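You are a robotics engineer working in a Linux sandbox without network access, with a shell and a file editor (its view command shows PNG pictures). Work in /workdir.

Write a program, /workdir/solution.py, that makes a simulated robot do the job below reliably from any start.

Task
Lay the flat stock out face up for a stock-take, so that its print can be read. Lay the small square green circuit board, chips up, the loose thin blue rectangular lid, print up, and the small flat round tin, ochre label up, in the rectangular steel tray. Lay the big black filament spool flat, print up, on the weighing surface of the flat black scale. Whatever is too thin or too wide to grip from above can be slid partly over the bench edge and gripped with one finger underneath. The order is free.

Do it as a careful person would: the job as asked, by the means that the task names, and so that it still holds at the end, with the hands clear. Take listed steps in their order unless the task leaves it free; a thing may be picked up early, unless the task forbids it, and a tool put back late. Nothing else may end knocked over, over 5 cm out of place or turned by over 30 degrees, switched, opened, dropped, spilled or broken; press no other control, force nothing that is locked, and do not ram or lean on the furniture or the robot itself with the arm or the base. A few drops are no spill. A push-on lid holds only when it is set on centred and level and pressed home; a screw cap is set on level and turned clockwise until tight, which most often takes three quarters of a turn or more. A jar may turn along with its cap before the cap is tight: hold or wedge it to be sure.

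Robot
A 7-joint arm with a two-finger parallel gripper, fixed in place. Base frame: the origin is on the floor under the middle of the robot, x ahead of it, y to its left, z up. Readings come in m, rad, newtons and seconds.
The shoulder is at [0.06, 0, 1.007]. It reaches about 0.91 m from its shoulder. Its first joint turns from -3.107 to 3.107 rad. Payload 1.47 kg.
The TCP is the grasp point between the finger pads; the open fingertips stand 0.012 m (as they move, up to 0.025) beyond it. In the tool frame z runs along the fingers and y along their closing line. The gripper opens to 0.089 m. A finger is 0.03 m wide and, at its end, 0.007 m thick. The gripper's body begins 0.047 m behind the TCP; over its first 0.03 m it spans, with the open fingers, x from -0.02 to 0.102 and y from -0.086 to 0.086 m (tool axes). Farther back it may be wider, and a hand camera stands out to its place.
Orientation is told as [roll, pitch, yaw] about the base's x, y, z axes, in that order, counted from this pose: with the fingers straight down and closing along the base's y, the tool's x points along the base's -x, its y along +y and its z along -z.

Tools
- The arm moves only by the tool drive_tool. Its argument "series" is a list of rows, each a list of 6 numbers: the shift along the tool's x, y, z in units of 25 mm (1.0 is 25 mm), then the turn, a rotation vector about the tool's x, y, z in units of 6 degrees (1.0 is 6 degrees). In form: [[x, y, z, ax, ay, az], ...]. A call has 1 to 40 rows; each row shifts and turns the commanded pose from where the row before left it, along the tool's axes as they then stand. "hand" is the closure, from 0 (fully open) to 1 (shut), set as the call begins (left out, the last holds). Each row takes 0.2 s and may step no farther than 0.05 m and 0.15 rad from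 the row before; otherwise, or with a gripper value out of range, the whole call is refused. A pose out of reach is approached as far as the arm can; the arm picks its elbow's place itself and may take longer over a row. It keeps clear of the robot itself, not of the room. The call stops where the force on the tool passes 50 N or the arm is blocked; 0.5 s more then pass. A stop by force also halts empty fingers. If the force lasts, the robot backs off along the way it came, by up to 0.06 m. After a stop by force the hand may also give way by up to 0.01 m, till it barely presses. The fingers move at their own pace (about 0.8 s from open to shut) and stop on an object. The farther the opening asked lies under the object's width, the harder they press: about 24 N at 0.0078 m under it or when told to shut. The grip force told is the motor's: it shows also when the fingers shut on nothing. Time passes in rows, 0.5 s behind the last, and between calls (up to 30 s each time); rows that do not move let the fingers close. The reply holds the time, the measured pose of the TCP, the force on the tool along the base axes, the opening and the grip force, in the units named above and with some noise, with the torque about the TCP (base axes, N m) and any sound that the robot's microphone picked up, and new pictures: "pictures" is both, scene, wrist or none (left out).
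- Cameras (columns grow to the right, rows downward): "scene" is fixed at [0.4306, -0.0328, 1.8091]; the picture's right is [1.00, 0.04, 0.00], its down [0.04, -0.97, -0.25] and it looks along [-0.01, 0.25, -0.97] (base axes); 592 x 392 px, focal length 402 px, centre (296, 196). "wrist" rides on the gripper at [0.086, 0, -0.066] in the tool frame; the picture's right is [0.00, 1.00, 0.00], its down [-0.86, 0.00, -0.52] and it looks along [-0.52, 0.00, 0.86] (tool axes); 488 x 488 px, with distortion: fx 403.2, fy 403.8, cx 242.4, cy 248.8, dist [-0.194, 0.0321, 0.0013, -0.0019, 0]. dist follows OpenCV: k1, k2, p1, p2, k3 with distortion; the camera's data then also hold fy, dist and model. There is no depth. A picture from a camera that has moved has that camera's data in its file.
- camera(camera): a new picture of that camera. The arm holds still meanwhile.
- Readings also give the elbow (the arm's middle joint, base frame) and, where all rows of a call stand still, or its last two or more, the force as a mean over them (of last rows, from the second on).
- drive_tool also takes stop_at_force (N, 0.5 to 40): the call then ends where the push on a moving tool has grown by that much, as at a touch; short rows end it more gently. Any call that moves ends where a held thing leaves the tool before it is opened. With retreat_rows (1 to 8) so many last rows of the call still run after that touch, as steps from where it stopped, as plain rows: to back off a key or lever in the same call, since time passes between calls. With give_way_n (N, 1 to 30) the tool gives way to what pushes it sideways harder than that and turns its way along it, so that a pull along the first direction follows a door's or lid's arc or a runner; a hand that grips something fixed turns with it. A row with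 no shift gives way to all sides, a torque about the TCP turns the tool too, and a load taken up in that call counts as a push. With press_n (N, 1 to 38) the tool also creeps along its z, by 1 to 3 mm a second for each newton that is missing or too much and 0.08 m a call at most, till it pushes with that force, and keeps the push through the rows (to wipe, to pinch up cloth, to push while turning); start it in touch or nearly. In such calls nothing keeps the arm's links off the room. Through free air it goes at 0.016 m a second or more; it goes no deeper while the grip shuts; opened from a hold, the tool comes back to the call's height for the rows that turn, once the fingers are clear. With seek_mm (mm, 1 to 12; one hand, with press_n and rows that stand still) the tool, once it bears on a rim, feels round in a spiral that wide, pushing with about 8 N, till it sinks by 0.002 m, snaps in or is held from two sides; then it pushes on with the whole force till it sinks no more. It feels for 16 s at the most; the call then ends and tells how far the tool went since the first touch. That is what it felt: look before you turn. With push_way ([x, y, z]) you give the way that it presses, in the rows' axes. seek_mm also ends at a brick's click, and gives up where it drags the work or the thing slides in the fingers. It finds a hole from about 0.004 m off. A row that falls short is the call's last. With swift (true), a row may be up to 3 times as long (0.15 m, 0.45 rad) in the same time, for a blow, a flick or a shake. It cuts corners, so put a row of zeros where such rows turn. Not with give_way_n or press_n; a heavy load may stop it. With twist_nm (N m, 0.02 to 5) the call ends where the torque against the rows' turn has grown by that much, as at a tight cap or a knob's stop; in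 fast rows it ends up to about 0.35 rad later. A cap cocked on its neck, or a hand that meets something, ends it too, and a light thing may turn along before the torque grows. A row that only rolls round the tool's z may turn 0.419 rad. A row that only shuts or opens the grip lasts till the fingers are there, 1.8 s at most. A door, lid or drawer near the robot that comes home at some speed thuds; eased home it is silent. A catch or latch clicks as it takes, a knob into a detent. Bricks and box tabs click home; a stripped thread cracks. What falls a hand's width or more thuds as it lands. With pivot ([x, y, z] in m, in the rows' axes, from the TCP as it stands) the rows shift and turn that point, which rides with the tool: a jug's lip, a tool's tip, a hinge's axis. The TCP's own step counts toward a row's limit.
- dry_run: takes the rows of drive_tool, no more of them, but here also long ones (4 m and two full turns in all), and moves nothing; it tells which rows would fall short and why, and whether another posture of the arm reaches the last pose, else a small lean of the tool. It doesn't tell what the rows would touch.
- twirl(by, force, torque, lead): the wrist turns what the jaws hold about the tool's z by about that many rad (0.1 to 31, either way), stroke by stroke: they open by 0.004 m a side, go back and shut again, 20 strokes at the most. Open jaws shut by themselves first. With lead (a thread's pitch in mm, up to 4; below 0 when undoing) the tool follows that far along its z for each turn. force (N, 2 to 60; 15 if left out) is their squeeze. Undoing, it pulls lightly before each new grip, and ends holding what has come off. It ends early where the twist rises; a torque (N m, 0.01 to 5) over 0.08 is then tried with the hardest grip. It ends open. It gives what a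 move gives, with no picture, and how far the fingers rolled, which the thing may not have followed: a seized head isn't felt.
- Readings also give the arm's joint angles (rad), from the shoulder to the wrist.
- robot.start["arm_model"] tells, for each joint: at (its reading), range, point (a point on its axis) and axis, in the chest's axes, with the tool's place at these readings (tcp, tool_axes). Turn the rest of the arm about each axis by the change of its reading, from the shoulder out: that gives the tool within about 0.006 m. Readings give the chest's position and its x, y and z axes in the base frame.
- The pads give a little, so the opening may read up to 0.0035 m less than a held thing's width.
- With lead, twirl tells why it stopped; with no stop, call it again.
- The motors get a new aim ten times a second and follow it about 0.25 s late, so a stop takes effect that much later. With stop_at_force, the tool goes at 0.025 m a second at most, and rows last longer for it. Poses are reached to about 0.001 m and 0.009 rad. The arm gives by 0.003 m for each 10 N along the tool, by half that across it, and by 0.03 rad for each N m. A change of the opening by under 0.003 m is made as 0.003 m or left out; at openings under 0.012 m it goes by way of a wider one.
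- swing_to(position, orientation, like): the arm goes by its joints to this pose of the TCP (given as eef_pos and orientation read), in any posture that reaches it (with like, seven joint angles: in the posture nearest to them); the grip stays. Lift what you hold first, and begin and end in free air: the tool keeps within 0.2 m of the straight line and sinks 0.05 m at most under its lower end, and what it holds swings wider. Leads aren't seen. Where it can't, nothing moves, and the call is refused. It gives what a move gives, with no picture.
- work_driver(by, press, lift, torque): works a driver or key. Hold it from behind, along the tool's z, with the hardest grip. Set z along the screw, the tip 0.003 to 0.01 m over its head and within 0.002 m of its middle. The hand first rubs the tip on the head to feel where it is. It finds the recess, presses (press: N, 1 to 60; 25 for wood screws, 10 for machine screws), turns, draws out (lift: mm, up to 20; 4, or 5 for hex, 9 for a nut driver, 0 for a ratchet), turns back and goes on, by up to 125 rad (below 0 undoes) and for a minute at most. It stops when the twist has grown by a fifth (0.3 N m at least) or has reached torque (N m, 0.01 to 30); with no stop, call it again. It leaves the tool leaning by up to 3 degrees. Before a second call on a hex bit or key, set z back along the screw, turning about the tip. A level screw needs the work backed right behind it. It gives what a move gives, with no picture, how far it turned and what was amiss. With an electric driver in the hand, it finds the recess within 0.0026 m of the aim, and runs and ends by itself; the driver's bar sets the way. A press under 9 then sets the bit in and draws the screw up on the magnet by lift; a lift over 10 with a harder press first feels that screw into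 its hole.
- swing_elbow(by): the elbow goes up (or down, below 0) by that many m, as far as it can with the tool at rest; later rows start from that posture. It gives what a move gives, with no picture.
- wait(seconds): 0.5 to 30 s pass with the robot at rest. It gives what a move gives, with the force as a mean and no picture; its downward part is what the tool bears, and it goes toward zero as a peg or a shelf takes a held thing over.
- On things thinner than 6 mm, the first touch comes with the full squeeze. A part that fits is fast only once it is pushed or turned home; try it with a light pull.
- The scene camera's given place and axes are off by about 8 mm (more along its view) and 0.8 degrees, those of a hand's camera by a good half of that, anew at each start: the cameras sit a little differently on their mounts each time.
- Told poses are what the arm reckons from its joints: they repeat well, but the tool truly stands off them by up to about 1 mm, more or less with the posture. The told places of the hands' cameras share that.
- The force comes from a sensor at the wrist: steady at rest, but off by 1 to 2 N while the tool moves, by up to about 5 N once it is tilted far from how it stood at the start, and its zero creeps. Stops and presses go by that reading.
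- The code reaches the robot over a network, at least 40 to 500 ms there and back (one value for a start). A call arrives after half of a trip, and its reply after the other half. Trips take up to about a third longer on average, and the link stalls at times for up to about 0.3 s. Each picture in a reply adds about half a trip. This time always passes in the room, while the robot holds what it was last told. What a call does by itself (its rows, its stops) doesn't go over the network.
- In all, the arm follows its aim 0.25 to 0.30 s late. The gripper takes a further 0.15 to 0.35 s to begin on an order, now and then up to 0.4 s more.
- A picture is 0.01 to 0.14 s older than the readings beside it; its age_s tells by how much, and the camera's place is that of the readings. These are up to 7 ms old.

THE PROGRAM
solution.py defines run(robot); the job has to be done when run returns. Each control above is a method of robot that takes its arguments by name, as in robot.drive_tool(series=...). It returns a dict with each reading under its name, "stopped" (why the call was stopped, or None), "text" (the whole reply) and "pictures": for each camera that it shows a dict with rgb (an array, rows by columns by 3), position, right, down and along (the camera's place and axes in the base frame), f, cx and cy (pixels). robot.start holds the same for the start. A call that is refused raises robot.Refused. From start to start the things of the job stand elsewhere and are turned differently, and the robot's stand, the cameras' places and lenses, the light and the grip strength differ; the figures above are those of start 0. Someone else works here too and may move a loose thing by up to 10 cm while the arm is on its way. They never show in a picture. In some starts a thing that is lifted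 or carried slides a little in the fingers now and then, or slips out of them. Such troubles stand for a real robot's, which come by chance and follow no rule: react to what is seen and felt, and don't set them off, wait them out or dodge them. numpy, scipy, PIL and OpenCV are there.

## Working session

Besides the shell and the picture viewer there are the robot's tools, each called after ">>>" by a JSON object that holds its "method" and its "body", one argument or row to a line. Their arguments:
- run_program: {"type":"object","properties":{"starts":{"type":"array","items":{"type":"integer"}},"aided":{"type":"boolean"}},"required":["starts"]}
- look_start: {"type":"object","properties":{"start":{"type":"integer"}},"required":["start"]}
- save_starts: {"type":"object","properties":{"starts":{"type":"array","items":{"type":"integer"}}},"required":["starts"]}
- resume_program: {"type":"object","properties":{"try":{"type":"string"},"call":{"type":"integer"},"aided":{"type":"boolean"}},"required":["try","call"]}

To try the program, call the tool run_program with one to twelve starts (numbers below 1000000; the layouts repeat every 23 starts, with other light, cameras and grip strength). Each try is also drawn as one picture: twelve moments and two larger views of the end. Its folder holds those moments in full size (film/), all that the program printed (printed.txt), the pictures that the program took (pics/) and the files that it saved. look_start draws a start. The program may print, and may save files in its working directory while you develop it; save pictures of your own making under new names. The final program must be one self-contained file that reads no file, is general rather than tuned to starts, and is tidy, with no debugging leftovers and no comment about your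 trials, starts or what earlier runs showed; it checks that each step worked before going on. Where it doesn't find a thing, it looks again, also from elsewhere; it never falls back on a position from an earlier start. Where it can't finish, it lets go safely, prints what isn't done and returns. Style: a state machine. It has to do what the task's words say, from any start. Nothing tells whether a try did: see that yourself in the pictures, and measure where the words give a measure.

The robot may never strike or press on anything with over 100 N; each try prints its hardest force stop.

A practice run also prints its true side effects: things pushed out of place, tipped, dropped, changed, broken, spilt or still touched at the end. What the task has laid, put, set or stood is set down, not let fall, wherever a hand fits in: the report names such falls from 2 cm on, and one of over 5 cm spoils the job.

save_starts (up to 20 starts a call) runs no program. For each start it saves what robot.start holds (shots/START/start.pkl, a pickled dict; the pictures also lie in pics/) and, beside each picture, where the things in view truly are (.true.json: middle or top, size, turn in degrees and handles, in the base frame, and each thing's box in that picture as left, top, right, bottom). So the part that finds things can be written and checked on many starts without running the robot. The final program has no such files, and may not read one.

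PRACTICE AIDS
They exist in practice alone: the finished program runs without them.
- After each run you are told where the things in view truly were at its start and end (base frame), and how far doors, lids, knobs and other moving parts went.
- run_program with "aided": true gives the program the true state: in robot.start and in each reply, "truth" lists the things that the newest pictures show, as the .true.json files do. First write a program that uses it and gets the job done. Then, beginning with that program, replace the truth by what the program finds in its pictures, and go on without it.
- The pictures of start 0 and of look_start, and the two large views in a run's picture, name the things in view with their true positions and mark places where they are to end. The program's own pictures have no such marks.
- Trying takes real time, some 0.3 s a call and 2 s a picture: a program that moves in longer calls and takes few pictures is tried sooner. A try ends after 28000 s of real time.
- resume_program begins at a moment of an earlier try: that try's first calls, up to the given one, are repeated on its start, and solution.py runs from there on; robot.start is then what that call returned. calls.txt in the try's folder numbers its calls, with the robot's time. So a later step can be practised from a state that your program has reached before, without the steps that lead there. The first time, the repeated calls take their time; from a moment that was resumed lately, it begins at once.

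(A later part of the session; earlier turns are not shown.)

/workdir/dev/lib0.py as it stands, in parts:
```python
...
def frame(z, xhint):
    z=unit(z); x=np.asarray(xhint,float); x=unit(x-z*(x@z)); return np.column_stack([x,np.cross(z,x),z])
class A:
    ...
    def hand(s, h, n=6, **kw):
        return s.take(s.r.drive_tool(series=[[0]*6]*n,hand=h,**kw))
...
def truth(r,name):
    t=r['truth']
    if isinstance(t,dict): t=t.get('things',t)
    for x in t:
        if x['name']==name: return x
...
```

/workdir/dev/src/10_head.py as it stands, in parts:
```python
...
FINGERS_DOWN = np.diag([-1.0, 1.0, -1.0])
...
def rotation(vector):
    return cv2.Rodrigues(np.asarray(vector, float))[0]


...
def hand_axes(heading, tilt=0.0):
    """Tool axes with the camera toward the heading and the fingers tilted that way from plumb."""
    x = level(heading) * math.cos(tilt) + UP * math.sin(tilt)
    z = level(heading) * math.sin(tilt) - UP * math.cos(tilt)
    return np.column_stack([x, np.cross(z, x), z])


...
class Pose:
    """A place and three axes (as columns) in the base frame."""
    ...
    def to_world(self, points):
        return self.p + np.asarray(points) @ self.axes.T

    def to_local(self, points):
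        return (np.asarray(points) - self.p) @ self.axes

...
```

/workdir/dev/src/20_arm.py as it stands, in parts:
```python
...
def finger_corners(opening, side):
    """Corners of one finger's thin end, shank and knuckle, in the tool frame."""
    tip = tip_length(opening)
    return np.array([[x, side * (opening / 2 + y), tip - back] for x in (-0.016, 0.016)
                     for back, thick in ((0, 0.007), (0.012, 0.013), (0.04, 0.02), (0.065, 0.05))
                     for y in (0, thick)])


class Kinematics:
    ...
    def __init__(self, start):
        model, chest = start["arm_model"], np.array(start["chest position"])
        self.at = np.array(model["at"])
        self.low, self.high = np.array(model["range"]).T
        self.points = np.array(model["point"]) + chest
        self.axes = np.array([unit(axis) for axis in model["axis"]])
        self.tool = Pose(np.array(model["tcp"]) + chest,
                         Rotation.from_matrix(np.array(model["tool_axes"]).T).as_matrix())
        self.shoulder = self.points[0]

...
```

```bash
cd /workdir
cat > dev/src/30_view.py <<'E'
# ---------------------------------------------------------------- the hand's camera

CAMERA_AT = np.array([0.086, 0.0, -0.066])      # in the tool frame
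CAMERA_TILT = 0.545                             # with the fingers tilted so far it looks straight down


def camera_pose(target, distance, heading, tilt=CAMERA_TILT):
    """The tool pose at which the camera looks at the target from that distance."""
    axes = hand_axes(heading, tilt)
    along = axes @ np.array([-math.sin(CAMERA_TILT), 0, math.cos(CAMERA_TILT)])
    return Pose(target - along * distance - axes @ CAMERA_AT, axes)


def mounted(camera, mount):
    """The camera's true pose; mount holds its shift and its turn from the told one."""
    return Pose(camera.to_world(mount[:3]), camera.axes @ rotation(mount[3:]))


class View:
    """A picture of the hand's camera, read at points of the base frame."""

    def __init__(self, picture, hand, opening, mount):
        self.rgb = np.ascontiguousarray(picture["rgb"], np.uint8)
        self.told = Pose(np.array(picture["position"], float),
                         np.column_stack([picture["right"], picture["down"], picture["along"]]))
        self.focal = np.array([picture["f"], picture.get("fy", picture["f"])], float)
        self.centre = np.array([picture["cx"], picture["cy"]], float)
        self.lens = np.array(picture.get("dist", [0] * 5), float)
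        self.hand, self.opening = hand, opening
        self.set_mount(mount)

    def set_mount(self, mount):
        """Also masks the fingers, and scales the colours so that the bench top is a neutral 1."""
        self.camera = mounted(self.told, mount)
        self.clear = np.full(self.rgb.shape[:2], 255, np.uint8)
        for side in (-1, 1):
            corners = finger_corners(self.opening, side)
            for part in (corners[corners[:, 2] >= -0.03], corners[corners[:, 2] < -0.005]):
                outline = cv2.convexHull(self.pixels(self.hand.to_world(part), 1.2).astype(np.int32))
                cv2.fillConvexPoly(self.clear, outline, 0)
        self.clear = cv2.erode(self.clear, np.ones((9, 9), np.uint8))
        smooth = cv2.GaussianBlur(self.rgb.astype(np.float32), (0, 0), 0.7)
        colours = smooth[::3, ::3][self.clear[::3, ::3] > 0]
        pale = colours[colours.min(1) > 0.65 * colours.max(1)]
        bright = pale[pale.sum(1) >= 0.55 * np.percentile(pale.sum(1), 97)]
        self.colours = smooth / np.median(bright, axis=0)
        self.colours[self.clear == 0] = np.nan

    def pixels(self, points, limit=None):
        local = self.camera.to_local(points)
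        xy = local[..., :2] / np.maximum(local[..., 2:], 1e-3)
        x, y = np.moveaxis(np.clip(xy, -(limit or 1.5), limit or 1.5), -1, 0)
        k1, k2, p1, p2, k3 = self.lens
        r2 = x * x + y * y
        bend = 1 + r2 * (k1 + r2 * (k2 + r2 * k3))
        bent = np.stack([x * bend + 2 * p1 * x * y + p2 * (r2 + 2 * x * x),
                         y * bend + 2 * p2 * x * y + p1 * (r2 + 2 * y * y)], axis=-1)
        return np.where((r2 < 1.2)[..., None] | bool(limit), bent * self.focal + self.centre, -99)

    def rays(self, pixels):
        """Unit directions of the pixels, in the camera's axes."""
        matrix = np.array([[self.focal[0], 0, self.centre[0]], [0, self.focal[1], self.centre[1]], [0, 0, 1]])
        xy = cv2.undistortPoints(np.asarray(pixels, float).reshape(-1, 1, 2), matrix, self.lens)[:, 0]
        rays = np.c_[xy, np.ones(len(xy))]
        return rays / np.linalg.norm(rays, axis=1, keepdims=True)

    def sample(self, points):
        """Colours at a two-dimensional array of points; NaN where the camera doesn't see them."""
        return cv2.remap(self.colours, self.pixels(points).astype(np.float32), None, cv2.INTER_LINEAR,
                         borderMode=cv2.BORDER_CONSTANT, borderValue=(math.nan,) * 3)

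    def grain(self, point):
        """The size of a pixel at that point."""
        return float(np.linalg.norm(point - self.camera.p) / self.focal[0])


def calibrate(views):
    """The camera mounting at which the rays to features seen in two views meet best."""
    sift, features, pairs = cv2.SIFT_create(contrastThreshold=0.02), [], []
    for view in views:
        keys, descriptors = sift.detectAndCompute(cv2.cvtColor(view.rgb, cv2.COLOR_RGB2GRAY), view.clear)
        if len(keys) > 10:
            features.append((view.told, view.rays([key.pt for key in keys]), descriptors))
    for (camera_a, rays_a, a), (camera_b, rays_b, b) in itertools.combinations(features, 2):
        matches = np.array([(best.queryIdx, best.trainIdx) for best, second in cv2.BFMatcher().knnMatch(a, b, k=2)
                            if best.distance < 0.75 * second.distance])
        if len(matches) >= 8 and np.linalg.norm(camera_a.p - camera_b.p) > 0.03:
            pairs.append((camera_a, rays_a[matches[:, 0]], camera_b, rays_b[matches[:, 1]]))

    def misfits(mount):
        errors = []
        for camera_a, rays_a, camera_b, rays_b in pairs:
            a, b = mounted(camera_a, mount), mounted(camera_b, mount)
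            base, along_a, along_b = b.p - a.p, rays_a @ a.axes.T, rays_b @ b.axes.T
            spread = np.linalg.norm(np.c_[np.cross(base, along_a), np.cross(base, along_b)], axis=1)
            errors.append(400 * (np.cross(along_a, along_b) @ base) / spread / (1 + len(rays_a) / 50) ** 0.5)
        return np.concatenate(errors + [mount / np.repeat([0.01, 0.02], 3)])

    mount = np.zeros(6)
    for tolerance in (3.0, 1.0, 0.3):
        mount = least_squares(misfits, mount, loss="cauchy", f_scale=tolerance, x_scale=0.01).x
    return mount


E
cat > dev/data.py <<'E'
import glob,pickle,sys,time,os
src=''.join(open(f).read() for f in sorted(glob.glob('/workdir/dev/src/*.py')))
exec(compile(src,'src','exec'))
np.set_printoptions(precision=4,suppress=True,linewidth=170)
def load(pat='/workdir/runs/01[01]*/data.pkl'):
    for f in sorted(glob.glob(pat)):
        d=pickle.load(open(f,'rb')); vs=[]
        for v in d['views']:
            V=View(v['pic'],Pose(v['p'],v['axes']),v['w'],np.zeros(6)); V.tag=v['tag']; V.truth={t['name']:t for t in v.get('truth',[])}; vs.append(V)
        yield f.split('/')[-2],vs
def load_cal(pat='/workdir/runs/01[01]*/data.pkl'):
    for n,vs in load(pat):
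        f=f'/workdir/runs/{n}/mount.npy'
        if not os.path.exists(f): np.save(f,calibrate(vs[:7]))
        m=np.load(f)
        for v in vs: v.set_mount(m)
        yield n,vs
E
cat > dev/t1.py <<'E'
from data import *
def cen(v,kind):
    c=v.colours; r,g,b=c[...,0],c[...,1],c[...,2]
    m=(b-r)/(b+r+0.05)>0.3
    t=np.array(v.truth['screw box lid']['centre']); t[2]=0.761
    gx,gy=np.meshgrid(np.arange(-.05,.05,.0004),np.arange(-.05,.05,.0004)); P=t+np.dstack([gx,gy,gx*0])
    c=v.sample(P)
    if np.isnan(c[20:-20,20:-20]).any(): return None
    m=((c[...,0]<0.55)&(c[...,2]>c[...,0]*1.2)).astype('u1')
    cs=cv2.findContours(m,0,1)[0]
    if not cs: return None
    M=cv2.moments(max(cs,key=cv2.contourArea)); return np.array([M['m10'],M['m01']])/M['m00']*.4-50
for n,vs in load():
    t=time.time(); print(n)
    for sel in (vs[:4],vs[:6],vs[:7],vs):
        m=calibrate(sel); es=[]
        for v in vs:
            v.set_mount(m); e=cen(v,0)
            if e is not None: es.append(e)
        es=np.array(es); print('  ',len(sel),(m*1000).round(1),'lid mean',es.mean(0).round(1),'sd',es.std(0).round(1),len(es))
E
cd dev; time python3 t1.py
```

```text
010_start13
   4 [-3.2  0.1  0.2 -1.4  5.6  1.7] lid mean [-0.6  3.7] sd [1.7 1.5] 3
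   6 [-0.5  2.3  1.4 -0.6  5.1  5.5] lid mean [-0.7  1.7] sd [0.2 0.4] 3
   7 [-0.5  1.5  3.9 -1.3  5.   5.3] lid mean [-0.4  2.5] sd [0.3 0.6] 3
   13 [-0.7  1.5  4.3 -1.2  5.5  5.7] lid mean [-0.4  2.6] sd [0.4 0.7] 3
010_start17
   4 [ 1.8 -0.1 -0.3  0.5  3.6 -3.9] lid mean [1.6 0.6] sd [0.2 0.9] 2
   6 [ 1.3  2.9 -2.9  2.2  2.7 -5.7] lid mean [-0.7 -1.1] sd [0.2 0.6] 2
   7 [ 1.6  1.9 -1.5  0.5  2.2 -5.8] lid mean [-0.3 -0.7] sd [0.1 0.6] 2
   13 [ 1.   1.9 -2.   0.4  3.6 -5.7] lid mean [-0.3 -0.8] sd [0.2 0.4] 2
011_start0
   4 [ 0.4  0.   0.  -1.6  1.8 -1.2] lid mean [ 0.6 -0.6] sd [0.2 0.1] 2
   6 [-0.8  1.1  3.7  1.8  1.8 -3. ] lid mean [1.  0.7] sd [0.6 0.3] 2
   7 [-0.8 -1.3  6.5 -2.4  1.9 -3.2] lid mean [1.9 1. ] sd [0.2 0.2] 2
   13 [-0.7 -1.2  6.  -2.   1.8 -3.5] lid mean [1.9 0.9] sd [0.2 0.2] 2
011_start14
   4 [ 0.8  0.2  0.1  2.6  3.3 -1.3] lid mean [ 6.6 -0.3] sd [0.8 2.6] 4
   6 [ 0.8  6.6 -1.2  2.1  3.6 -0.6] lid mean [ 0.5 -0.6] sd [0.2 0.2] 4
   7 [ 0.9  7.5 -2.6  3.6  3.5 -0.7] lid mean [-0.1 -0.9] sd [0.1 0.3] 4
   13 [ 1.   7.7 -2.3  3.9  3.3 -0.7] lid mean [-0.1 -1. ] sd [0.1 0.2] 4
011_start16
   4 [-0.8 -0.1  0.1  6.9  1.1  1.9] lid mean [ 1.9 -2.1] sd [0.8 0.8] 3
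   6 [-3.6 -1.1  1.4  1.   1.3 -2.9] lid mean [-0.5 -1.2] sd [0.4 0.2] 3
   7 [-3.6 -0.9  1.2  1.3  1.3 -2.9] lid mean [-0.5 -1.2] sd [0.4 0.2] 3
   13 [-3.7 -0.8  0.8  1.5  1.7 -2.1] lid mean [-0.6 -1.3] sd [0.4 0.2] 3
011_start2
   4 [-0.6 -0.1  0.5  1.   3.7 -0.2] lid mean [-1.   3.5] sd [1.7 0.5] 2
   6 [ 2.5 -0.8  8.4 -3.1  4.2  6.1] lid mean [-0.1  1. ] sd [0.8 0.5] 3
   7 [2.6 2.  6.7 2.3 4.4 6.4] lid mean [-0.6  0.8] sd [0.3 0.6] 3
   13 [2.6 2.3 6.7 2.8 4.3 6.4] lid mean [-0.6  0.8] sd [0.3 0.6] 3
011_start20
   4 [ 4.8 -0.2  0.4 -5.8 -0.9 -2.9] lid mean [-0.7  1. ] sd [1.1 3. ] 3
   6 [ 5.9  0.7 14.3 -4.7 -1.1 -1.1] lid mean [ 0.4 -1.3] sd [0.1 0.6] 4
   7 [ 5.9  1.6 12.9 -3.2 -1.1 -1.2] lid mean [ 0.1 -1.1] sd [0.1 0.3] 4
   13 [ 5.7  1.7 12.6 -3.1 -0.7 -0.2] lid mean [ 0. -1.] sd [0.2 0.2] 4
011_start5
   4 [ 2.1 -0.4  0.8  3.   9.  -0.4] lid mean [-4.1 -2.9] sd [4.  2.7] 3
   6 [ -4.2  -3.1   1.1   2.9   8.3 -13. ] lid mean [0.  1.7] sd [0.4 0.7] 2
   7 [ -4.3  -4.5   3.7   0.6   8.6 -12.8] lid mean [0.7 1.9] sd [0.5 0.6] 2
   13 [ -4.   -3.5   1.    1.4   7.2 -16.1] lid mean [-0.2  1.8] sd [0.6 0.6] 2
011_start8
   4 [ 1.   0.  -0.1  5.6 -5.1 -1.7] lid mean [-0.6  0.8] sd [0.5 0.6] 4
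   6 [-0.2 -1.9  1.4  3.8 -4.9 -3.6] lid mean [0.8 1.9] sd [0.3 0.4] 4
   7 [-0.2 -2.5  2.7  3.2 -5.  -3.7] lid mean [1.3 2. ] sd [0.2 0.3] 4
   13 [-0.3 -2.8  1.9  2.6 -4.8 -3.7] lid mean [1.3 2. ] sd [0.3 0.4] 4
real	0m36.750s
user	0m55.419s
sys	0m1.389s
```

```bash
cd /workdir/dev; cat > t2.py <<'E'
from data import *
ims=[]
for n,vs in load_cal():
    v=[x for x in vs if x.tag=='screw box lid'][0]
    im=cv2.resize((255*(v.rgb[:,:,::-1]/255.)**0.5).astype('u1'),None,fx=3,fy=3,interpolation=cv2.INTER_CUBIC)
    for s in (-1,1):
        c=finger_corners(v.opening,s); c=c[c[:,2]>0.01]; c[:,0]*=15/16
        for p in v.pixels(v.hand.to_world(c)): cv2.circle(im,tuple(((p+0.5)*3).astype(int)),3,(0,0,255),-1)
    a=np.hstack([im[950:1290,50:350],im[950:1290,1110:1410]]); cv2.putText(a,n,(5,20),0,0.6,(0,0,255),2); ims.append(a)
cv2.imwrite('m1.png',np.vstack([np.hstack(ims[i:i+3]) for i in (0,3,6)]))
E
python3 t2.py
```

```text
(no output)
```

View /workdir/dev/m1.png

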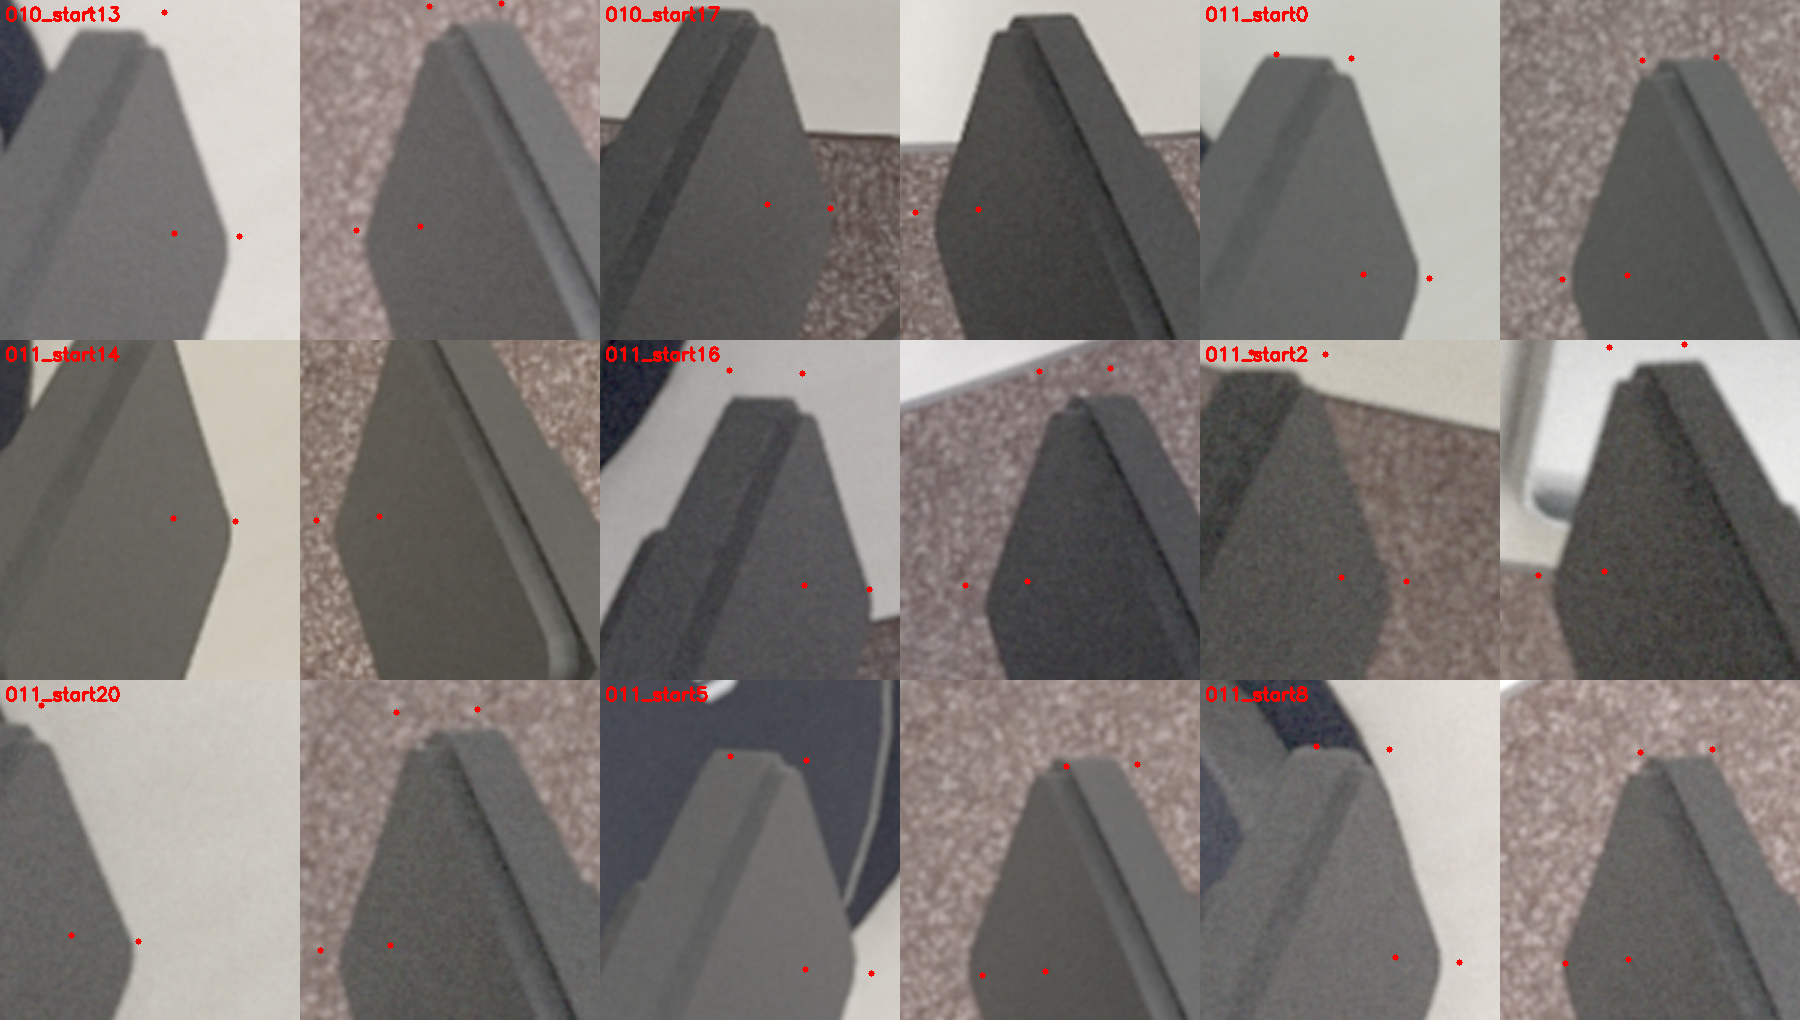

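```bash
cd /workdir/dev; python3 - <<'E'
s=open('src/30_view.py').read()
s=s.replace('''def calibrate(views):
    """The camera mounting at which the rays to features seen in two views meet best."""
''','''def finger_marks(views):
    """Where the open fingers show: (point of the tool, pixel axis, reading) for tips and inner corners."""
    view, marks = views[0], []
    brightest = np.max([cv2.blur(each.rgb, (3, 3)).max(2) / each.white.max() for each in views], axis=0)
    _, patches = cv2.connectedComponents(cv2.morphologyEx((brightest < 0.5).astype(np.uint8), cv2.MORPH_OPEN,
                                                          np.ones((5, 5), np.uint8)))
    for side in (-1, 1):
        tip, corner, shank = np.array([[0.0147, 0.0485, 0.012], [-0.0135, 0.0443, 0.0105], [0, 0.0443, 0]]) * [1, side, 1]
        seen = view.pixels(view.hand.to_world([tip, corner, shank]))
        column, row = np.clip(seen[2], 0, np.array(patches.shape[::-1]) - 1).astype(int)
        rows, columns = np.nonzero((patches == patches[row, column]) & (patches > 0))
        if len(rows):
            found = [(tip, 1, rows.min()), (corner, 0, -side * (-side * columns).max())]
            marks += [mark for mark, told in zip(found, (seen[0, 1], seen[1, 0])) if abs(mark[2] - told) < 55]
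    return marks


def calibrate(views):
    """The camera mounting at which rays to features seen in two views meet, and the fingers show in place."""
    marks = finger_marks(views)
''')
s=s.replace('''        errors = []
        for camera_a''','''        view = views[0]
        view.camera = mounted(view.told, mount)
        errors = [[0.6 * (view.pixels(view.hand.to_world(point))[axis] - reading)] for point, axis, reading in marks]
        for camera_a''')
s=s.replace('''        self.colours = smooth / np.median(bright, axis=0)
''','''        self.white = np.median(bright, axis=0)
        self.colours = smooth / self.white
''')
open('src/30_view.py','w').write(s)
E
cat > t3.py <<'E'
from data import *
exec(open('t1.py').read().split('for n,vs')[0].split('\n',1)[1])
for n,vs in load():
    m0=np.load(f'/workdir/runs/{n}/mount.npy'); marks=finger_marks(vs[:7]); v=vs[0]; v.set_mount(m0)
    e0=[v.pixels(v.hand.to_world(p))[a]-r for p,a,r in marks]; v.set_mount(m0*0)
    m=calibrate(vs[:7]); v.set_mount(m); e1=[v.pixels(v.hand.to_world(p))[a]-r for p,a,r in marks]; es=[]
    for v in vs:
        v.set_mount(m); e=cen(v,0)
        if e is not None: es.append(e)
    es=np.array(es); print(n,np.round(e0,1),np.round(e1,1),((m-m0)*1000).round(1),'lid mean',es.mean(0).round(1),'sd',es.std(0).round(1))
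E
python3 t3.py
```

```text
010_start13 [-5.6  0.7 -5.1 -2.2] [-5.3  0.3 -4.9 -1.8] [ 0.  -0.   0.3  0.  -0.  -0.1] lid mean [-0.4  2.6] sd [0.3 0.7]
010_start17 [-2.  -2.1 -1.9 -6.1] [-1.5 -2.1 -1.3 -6.1] [-0.  -0.2  0.1 -0.4  0.  -0. ] lid mean [-0.4 -0.7] sd [0.1 0.6]
011_start0 [ 2.6  2.7  4.2 -0.7] [ 0.4  2.2  2.1 -0.1] [ 0.   0.8  0.3  1.9 -0.2 -0.3] lid mean [1.9 1. ] sd [0.5 0.3]
011_start14 [-1.3  0.9 -3.2 -3.5] [-0.2  0.3 -2.1 -3. ] [ 0.  -0.3  0.5 -0.5 -0.   0. ] lid mean [ 0.1 -0.8] sd [0.2 0.2]
011_start16 [-2.6 -1.9 -1.8 -4. ] [-2.1 -1.9 -1.4 -3.8] [-0.  -0.1  0.1 -0.3  0.1  0.1] lid mean [-0.5 -1.2] sd [0.4 0.2]
011_start2 [-2.8  3.2 -2.6 -5.5] [-0.3  1.8 -0.1 -4.8] [ 0.1 -0.6  1.  -1.2 -0.1 -0. ] lid mean [-0.9  1.2] sd [0.9 0.4]
011_start20 [-4.2 -3.4] [-4.1 -3.3] [-0.  -0.   0.1 -0.   0.   0. ] lid mean [ 0.1 -1.1] sd [0.1 0.3]
011_start5 [1.8 5.8 2.2 6.9] [0.  6.4 0.5 6.1] [ 0.   0.4 -0.7  0.8 -0.  -0. ] lid mean [0.6 1.9] sd [0.5 0.6]
011_start8 [-3.1  5.8 -2.3  3. ] [-3.   5.7 -2.2  3. ] [ 0.  -0.   0.1 -0.1 -0.  -0. ] lid mean [1.3 2. ] sd [0.2 0.3]
```

```bash
cd /workdir/dev; cat > t4.py <<'E'
from data import *
for s in range(0,23,2):
    d=pickle.load(open(f'/workdir/shots/{s}/start.pkl','rb')); c=d['pictures']['wrist']
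    h=Pose(np.array(d['eef_pos']),Rotation.from_euler('xyz',d['orientation']).as_matrix()@FINGERS_DOWN)
    print(s,h.to_local(c['position']),c['along']@h.axes,(c['right']@h.axes),c['f'],c['cx'],c['cy'],c['dist'][:2])
for n,vs in load():
    L=np.array([v.hand.to_local(v.told.p) for v in vs]); print(n,L.mean(0),(L.std(0)*1000).round(2),((L[0]-L.mean(0))*1000).round(1))
E
python3 t4.py
```

```text
0 [ 0.0853 -0.0006 -0.0658] [-0.5183  0.0014  0.8552] [ 0.0009  1.     -0.0011] 403.2 242.4 248.8 [-0.194   0.0321]
2 [ 0.0877  0.     -0.0661] [-0.5178  0.0007  0.8556] [-0.0001  1.     -0.0009] 403.2 242.4 248.8 [-0.194   0.0321]
4 [ 0.0872  0.0009 -0.0659] [-0.5184  0.0011  0.8551] [ 0.0005  1.     -0.0009] 403.2 242.4 248.8 [-0.194   0.0321]
6 [ 0.0856  0.0008 -0.066 ] [-0.5177 -0.001   0.8555] [-0.001   1.      0.0006] 403.2 242.4 248.8 [-0.194   0.0321]
8 [ 0.086   0.0013 -0.0659] [-0.518   0.0008  0.8554] [-0.0007  1.     -0.0013] 403.2 242.4 248.8 [-0.194   0.0321]
10 [ 0.0856  0.0007 -0.0661] [-0.5179 -0.0005  0.8554] [-0.0006  1.      0.0003] 403.2 242.4 248.8 [-0.194   0.0321]
12 [ 0.0867  0.0008 -0.0658] [-0.5173 -0.0004  0.8558] [-0.0003  1.      0.0002] 403.2 242.4 248.8 [-0.194   0.0321]
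14 [ 0.0876 -0.0011 -0.0654] [-0.5158 -0.0012  0.8567] [-0.0031  1.     -0.0004] 403.2 242.4 248.8 [-0.194   0.0321]
16 [ 0.0866 -0.0012 -0.0659] [-0.5164 -0.0015  0.8563] [0.0008 1.     0.0023] 403.2 242.4 248.8 [-0.194   0.0321]
18 [ 0.0871  0.0007 -0.0658] [-0.5162 -0.0013  0.8564] [-0.0023  1.      0.0001] 403.2 242.4 248.8 [-0.194   0.0321]
20 [ 0.0865 -0.0012 -0.0657] [-0.5167  0.0004  0.8562] [ 0.0007  1.     -0.0001] 403.2 242.4 248.8 [-0.194   0.0321]
22 [ 0.0854 -0.0004 -0.0661] [-0.5174  0.0003  0.8557] [-0.0004  1.     -0.0007] 403.2 242.4 248.8 [-0.194   0.0321]
010_start13 [ 0.0858  0.0001 -0.0663] [0.27 0.43 0.31] [-0.3  0.2  0.2]
010_start17 [ 0.0857  0.0003 -0.0663] [0.49 0.64 0.25] [0.7 0.5 0.3]
011_start0 [ 0.0866  0.0008 -0.0659] [0.6  0.72 0.4 ] [ 0.2 -0.6  0.7]
011_start14 [ 0.0873  0.0008 -0.0653] [0.54 0.64 0.51] [ 0.3 -0.2  1. ]
011_start16 [ 0.0861  0.0005 -0.0663] [0.46 0.7  0.46] [ 0.5 -0.2  0.6]
011_start2 [ 0.0856 -0.0001 -0.0664] [0.4  0.66 0.5 ] [-0.1  0.8 -0.2]
011_start20 [ 0.086   0.0008 -0.0662] [0.48 0.39 0.38] [-0.3  0.2  1.1]
011_start5 [ 0.0862 -0.0009 -0.0659] [0.74 0.34 0.37] [-0.6 -0.4 -0.4]
011_start8 [ 0.0869 -0.0006 -0.0657] [0.67 0.65 0.34] [-0.7 -0.7 -0.2]
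```

```bash
cd /workdir/dev; cat > t5.py <<'E'
import data
from data import *
exec(open('t1.py').read().split('for n,vs')[0].split('\n',1)[1])
s_,c_=math.sin(CAMERA_TILT),math.cos(CAMERA_TILT)
NOM=np.column_stack([[0,1,0],[-c_,0,-s_],[-s_,0,c_]])
ls=data.least_squares
def ls2(*a,**k):
    global res; res=ls(*a,**k); return res
data.least_squares=ls2
for n,vs in load():
  for mode in 'ab':
    for v in vs:
        if mode=='a':
            v.h0=v.hand; ax=v.told.axes@NOM.T; v.hand=Pose(v.told.p-ax@CAMERA_AT,ax)
        else:
            v.hand=v.h0; v.told=Pose(v.hand.to_world(CAMERA_AT),v.hand.axes@NOM)
        v.set_mount(np.zeros(6))
    marks=finger_marks(vs[:7]); m=calibrate(vs[:7]); v=vs[0]; v.set_mount(m); e1=[v.pixels(v.hand.to_world(p))[a]-r for p,a,r in marks]; es=[]
    for v in vs:
        v.set_mount(m); e=cen(v,0)
        if e is not None: es.append(e)
    es=np.array(es); print(n,mode,len(res.fun),'med %.3f'%np.median(np.abs(res.fun)),np.round(e1,1),(m*1000).round(1),'lid',es.mean(0).round(1),'sd',es.std(0).round(1))
E
python3 t5.py
```

```text
010_start13 a 1757 med 0.099 [-4.   1.6 -4.6 -1.2] [-0.5  1.5  4.2 -1.4  5.   5.2] lid [-0.4  2.6] sd [0.3 0.7]
010_start13 b 1757 med 0.136 [-3.7  3.3 -3.8 -1.6] [-0.9  1.4  3.3  0.8  6.   3.9] lid [-0.   2.5] sd [0.4 0.8]
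010_start17 a 1054 med 1.470 [-3.6  0.1 -3.5 -3.1] [ 1.6  1.9 -1.4  0.4  2.2 -5.8] lid [-0.3 -0.6] sd [0.1 0.7]
010_start17 b 1054 med 1.381 [-3.   1.5 -3.6 -1.7] [ 1.   2.1 -1.4  3.3  3.6 -4.4] lid [-0.4  0.7] sd [0.2 0.7]
011_start0 a 1058 med 0.268 [-0.7  3.1 -0.1 -0. ] [-0.8 -1.8  6.8 -3.4  1.8 -3.3] lid [2.  0.9] sd [0.1 0.2]
011_start0 b 1058 med 0.367 [-0.1  0.3 -0.9  7.1] [-1.6 -0.5 10.5  2.3  4.4 -0.8] lid [0.8 2.5] sd [0.1 1.2]
011_start14 a 1061 med 1.006 [-10.    2.6 -10.9  -1.8] [ 0.8  7.5 -2.3  3.6  3.5 -0.6] lid [ 0.  -0.9] sd [0.1 0.3]
011_start14 b 1061 med 1.026 [-1.4  0.3 -2.7  0.1] [ 1.1  5.5 -0.1  4.5  2.1  0.5] lid [0.8 0.7] sd [0.5 0.3]
011_start16 a 1235 med 1.217 [-5.6  0.2 -4.8 -1. ] [-3.6 -1.   1.5  1.1  1.2 -3. ] lid [-0.5 -1.2] sd [0.4 0.2]
011_start16 b 1235 med 1.439 [-4.2  5.9 -5.3 -0.8] [-4.7 -1.5 -0.9  1.9  3.7  1.1] lid [-1.   0.6] sd [0.1 0.6]
011_start2 a 892 med 14.107 [-0.   4.2 -0.1 -3.7] [ 2.2  0.8  6.  -0.6  4.5  5.8] lid [-1.   1.1] sd [1.  0.4]
011_start2 b 892 med 13.608 [ 0.2  7.9 -0.8 -0.2] [0.7 1.2 5.7 3.4 8.  6.8] lid [0.4 1.2] sd [0.7 0.4]
011_start20 a 1089 med 5.036 [-5.8 -1.4] [ 5.9  1.6 13.  -3.1 -1.1 -1.2] lid [ 0.2 -1. ] sd [0.2 0.3]
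011_start20 b 1089 med 4.960 [-3.4 -3.3] [ 6.2  0.8 12.3 -2.9 -1.2 -0.8] lid [ 0.4 -0.3] sd [0.1 0.2]
011_start5 a 1375 med 0.504 [0.3 3.5 0.8 2. ] [ -4.3  -4.1   2.4   1.3   8.6 -12.6] lid [0.5 1.8] sd [0.5 0.6]
011_start5 b 1375 med 0.425 [8.2 3.2 8.7 2.4] [ -4.4  -6.3   3.1  -1.2   8.6 -13.3] lid [1.9 1.2] sd [0.6 0.2]
011_start8 a 1602 med 0.179 [-3.6  1.4 -3.4 -0.6] [-0.2 -2.5  3.   3.2 -5.1 -3.8] lid [1.4 2. ] sd [0.2 0.4]
011_start8 b 1602 med 0.210 [-0.8  3.2 -0.2 -1.7] [-0.5 -3.5  1.8  4.6 -4.  -5.3] lid [1.4 0.3] sd [0.3 0.3]
```

```bash
cd /workdir; ls; ls dev dev/src runs
```

```text
dev
pics
runs
shots
solution.py
start0
dev:
collect.py
data.py
e1.py
e2.py
e3.py
e4.py
e5.py
lib0.py
m1.png
m2.png
mont.py
mp.py
o1.py
o2.py
src
t1.py
t2.py
t3.py
t4.py
t5.py

dev/src:
10_head.py
20_arm.py
30_view.py

runs:
003_start0
004_start0
005_start0
006_start0
007_start0
008_start0
009_start0
010_start13
010_start17
011_start0
011_start14
011_start16
011_start2
011_start20
011_start5
011_start8
```

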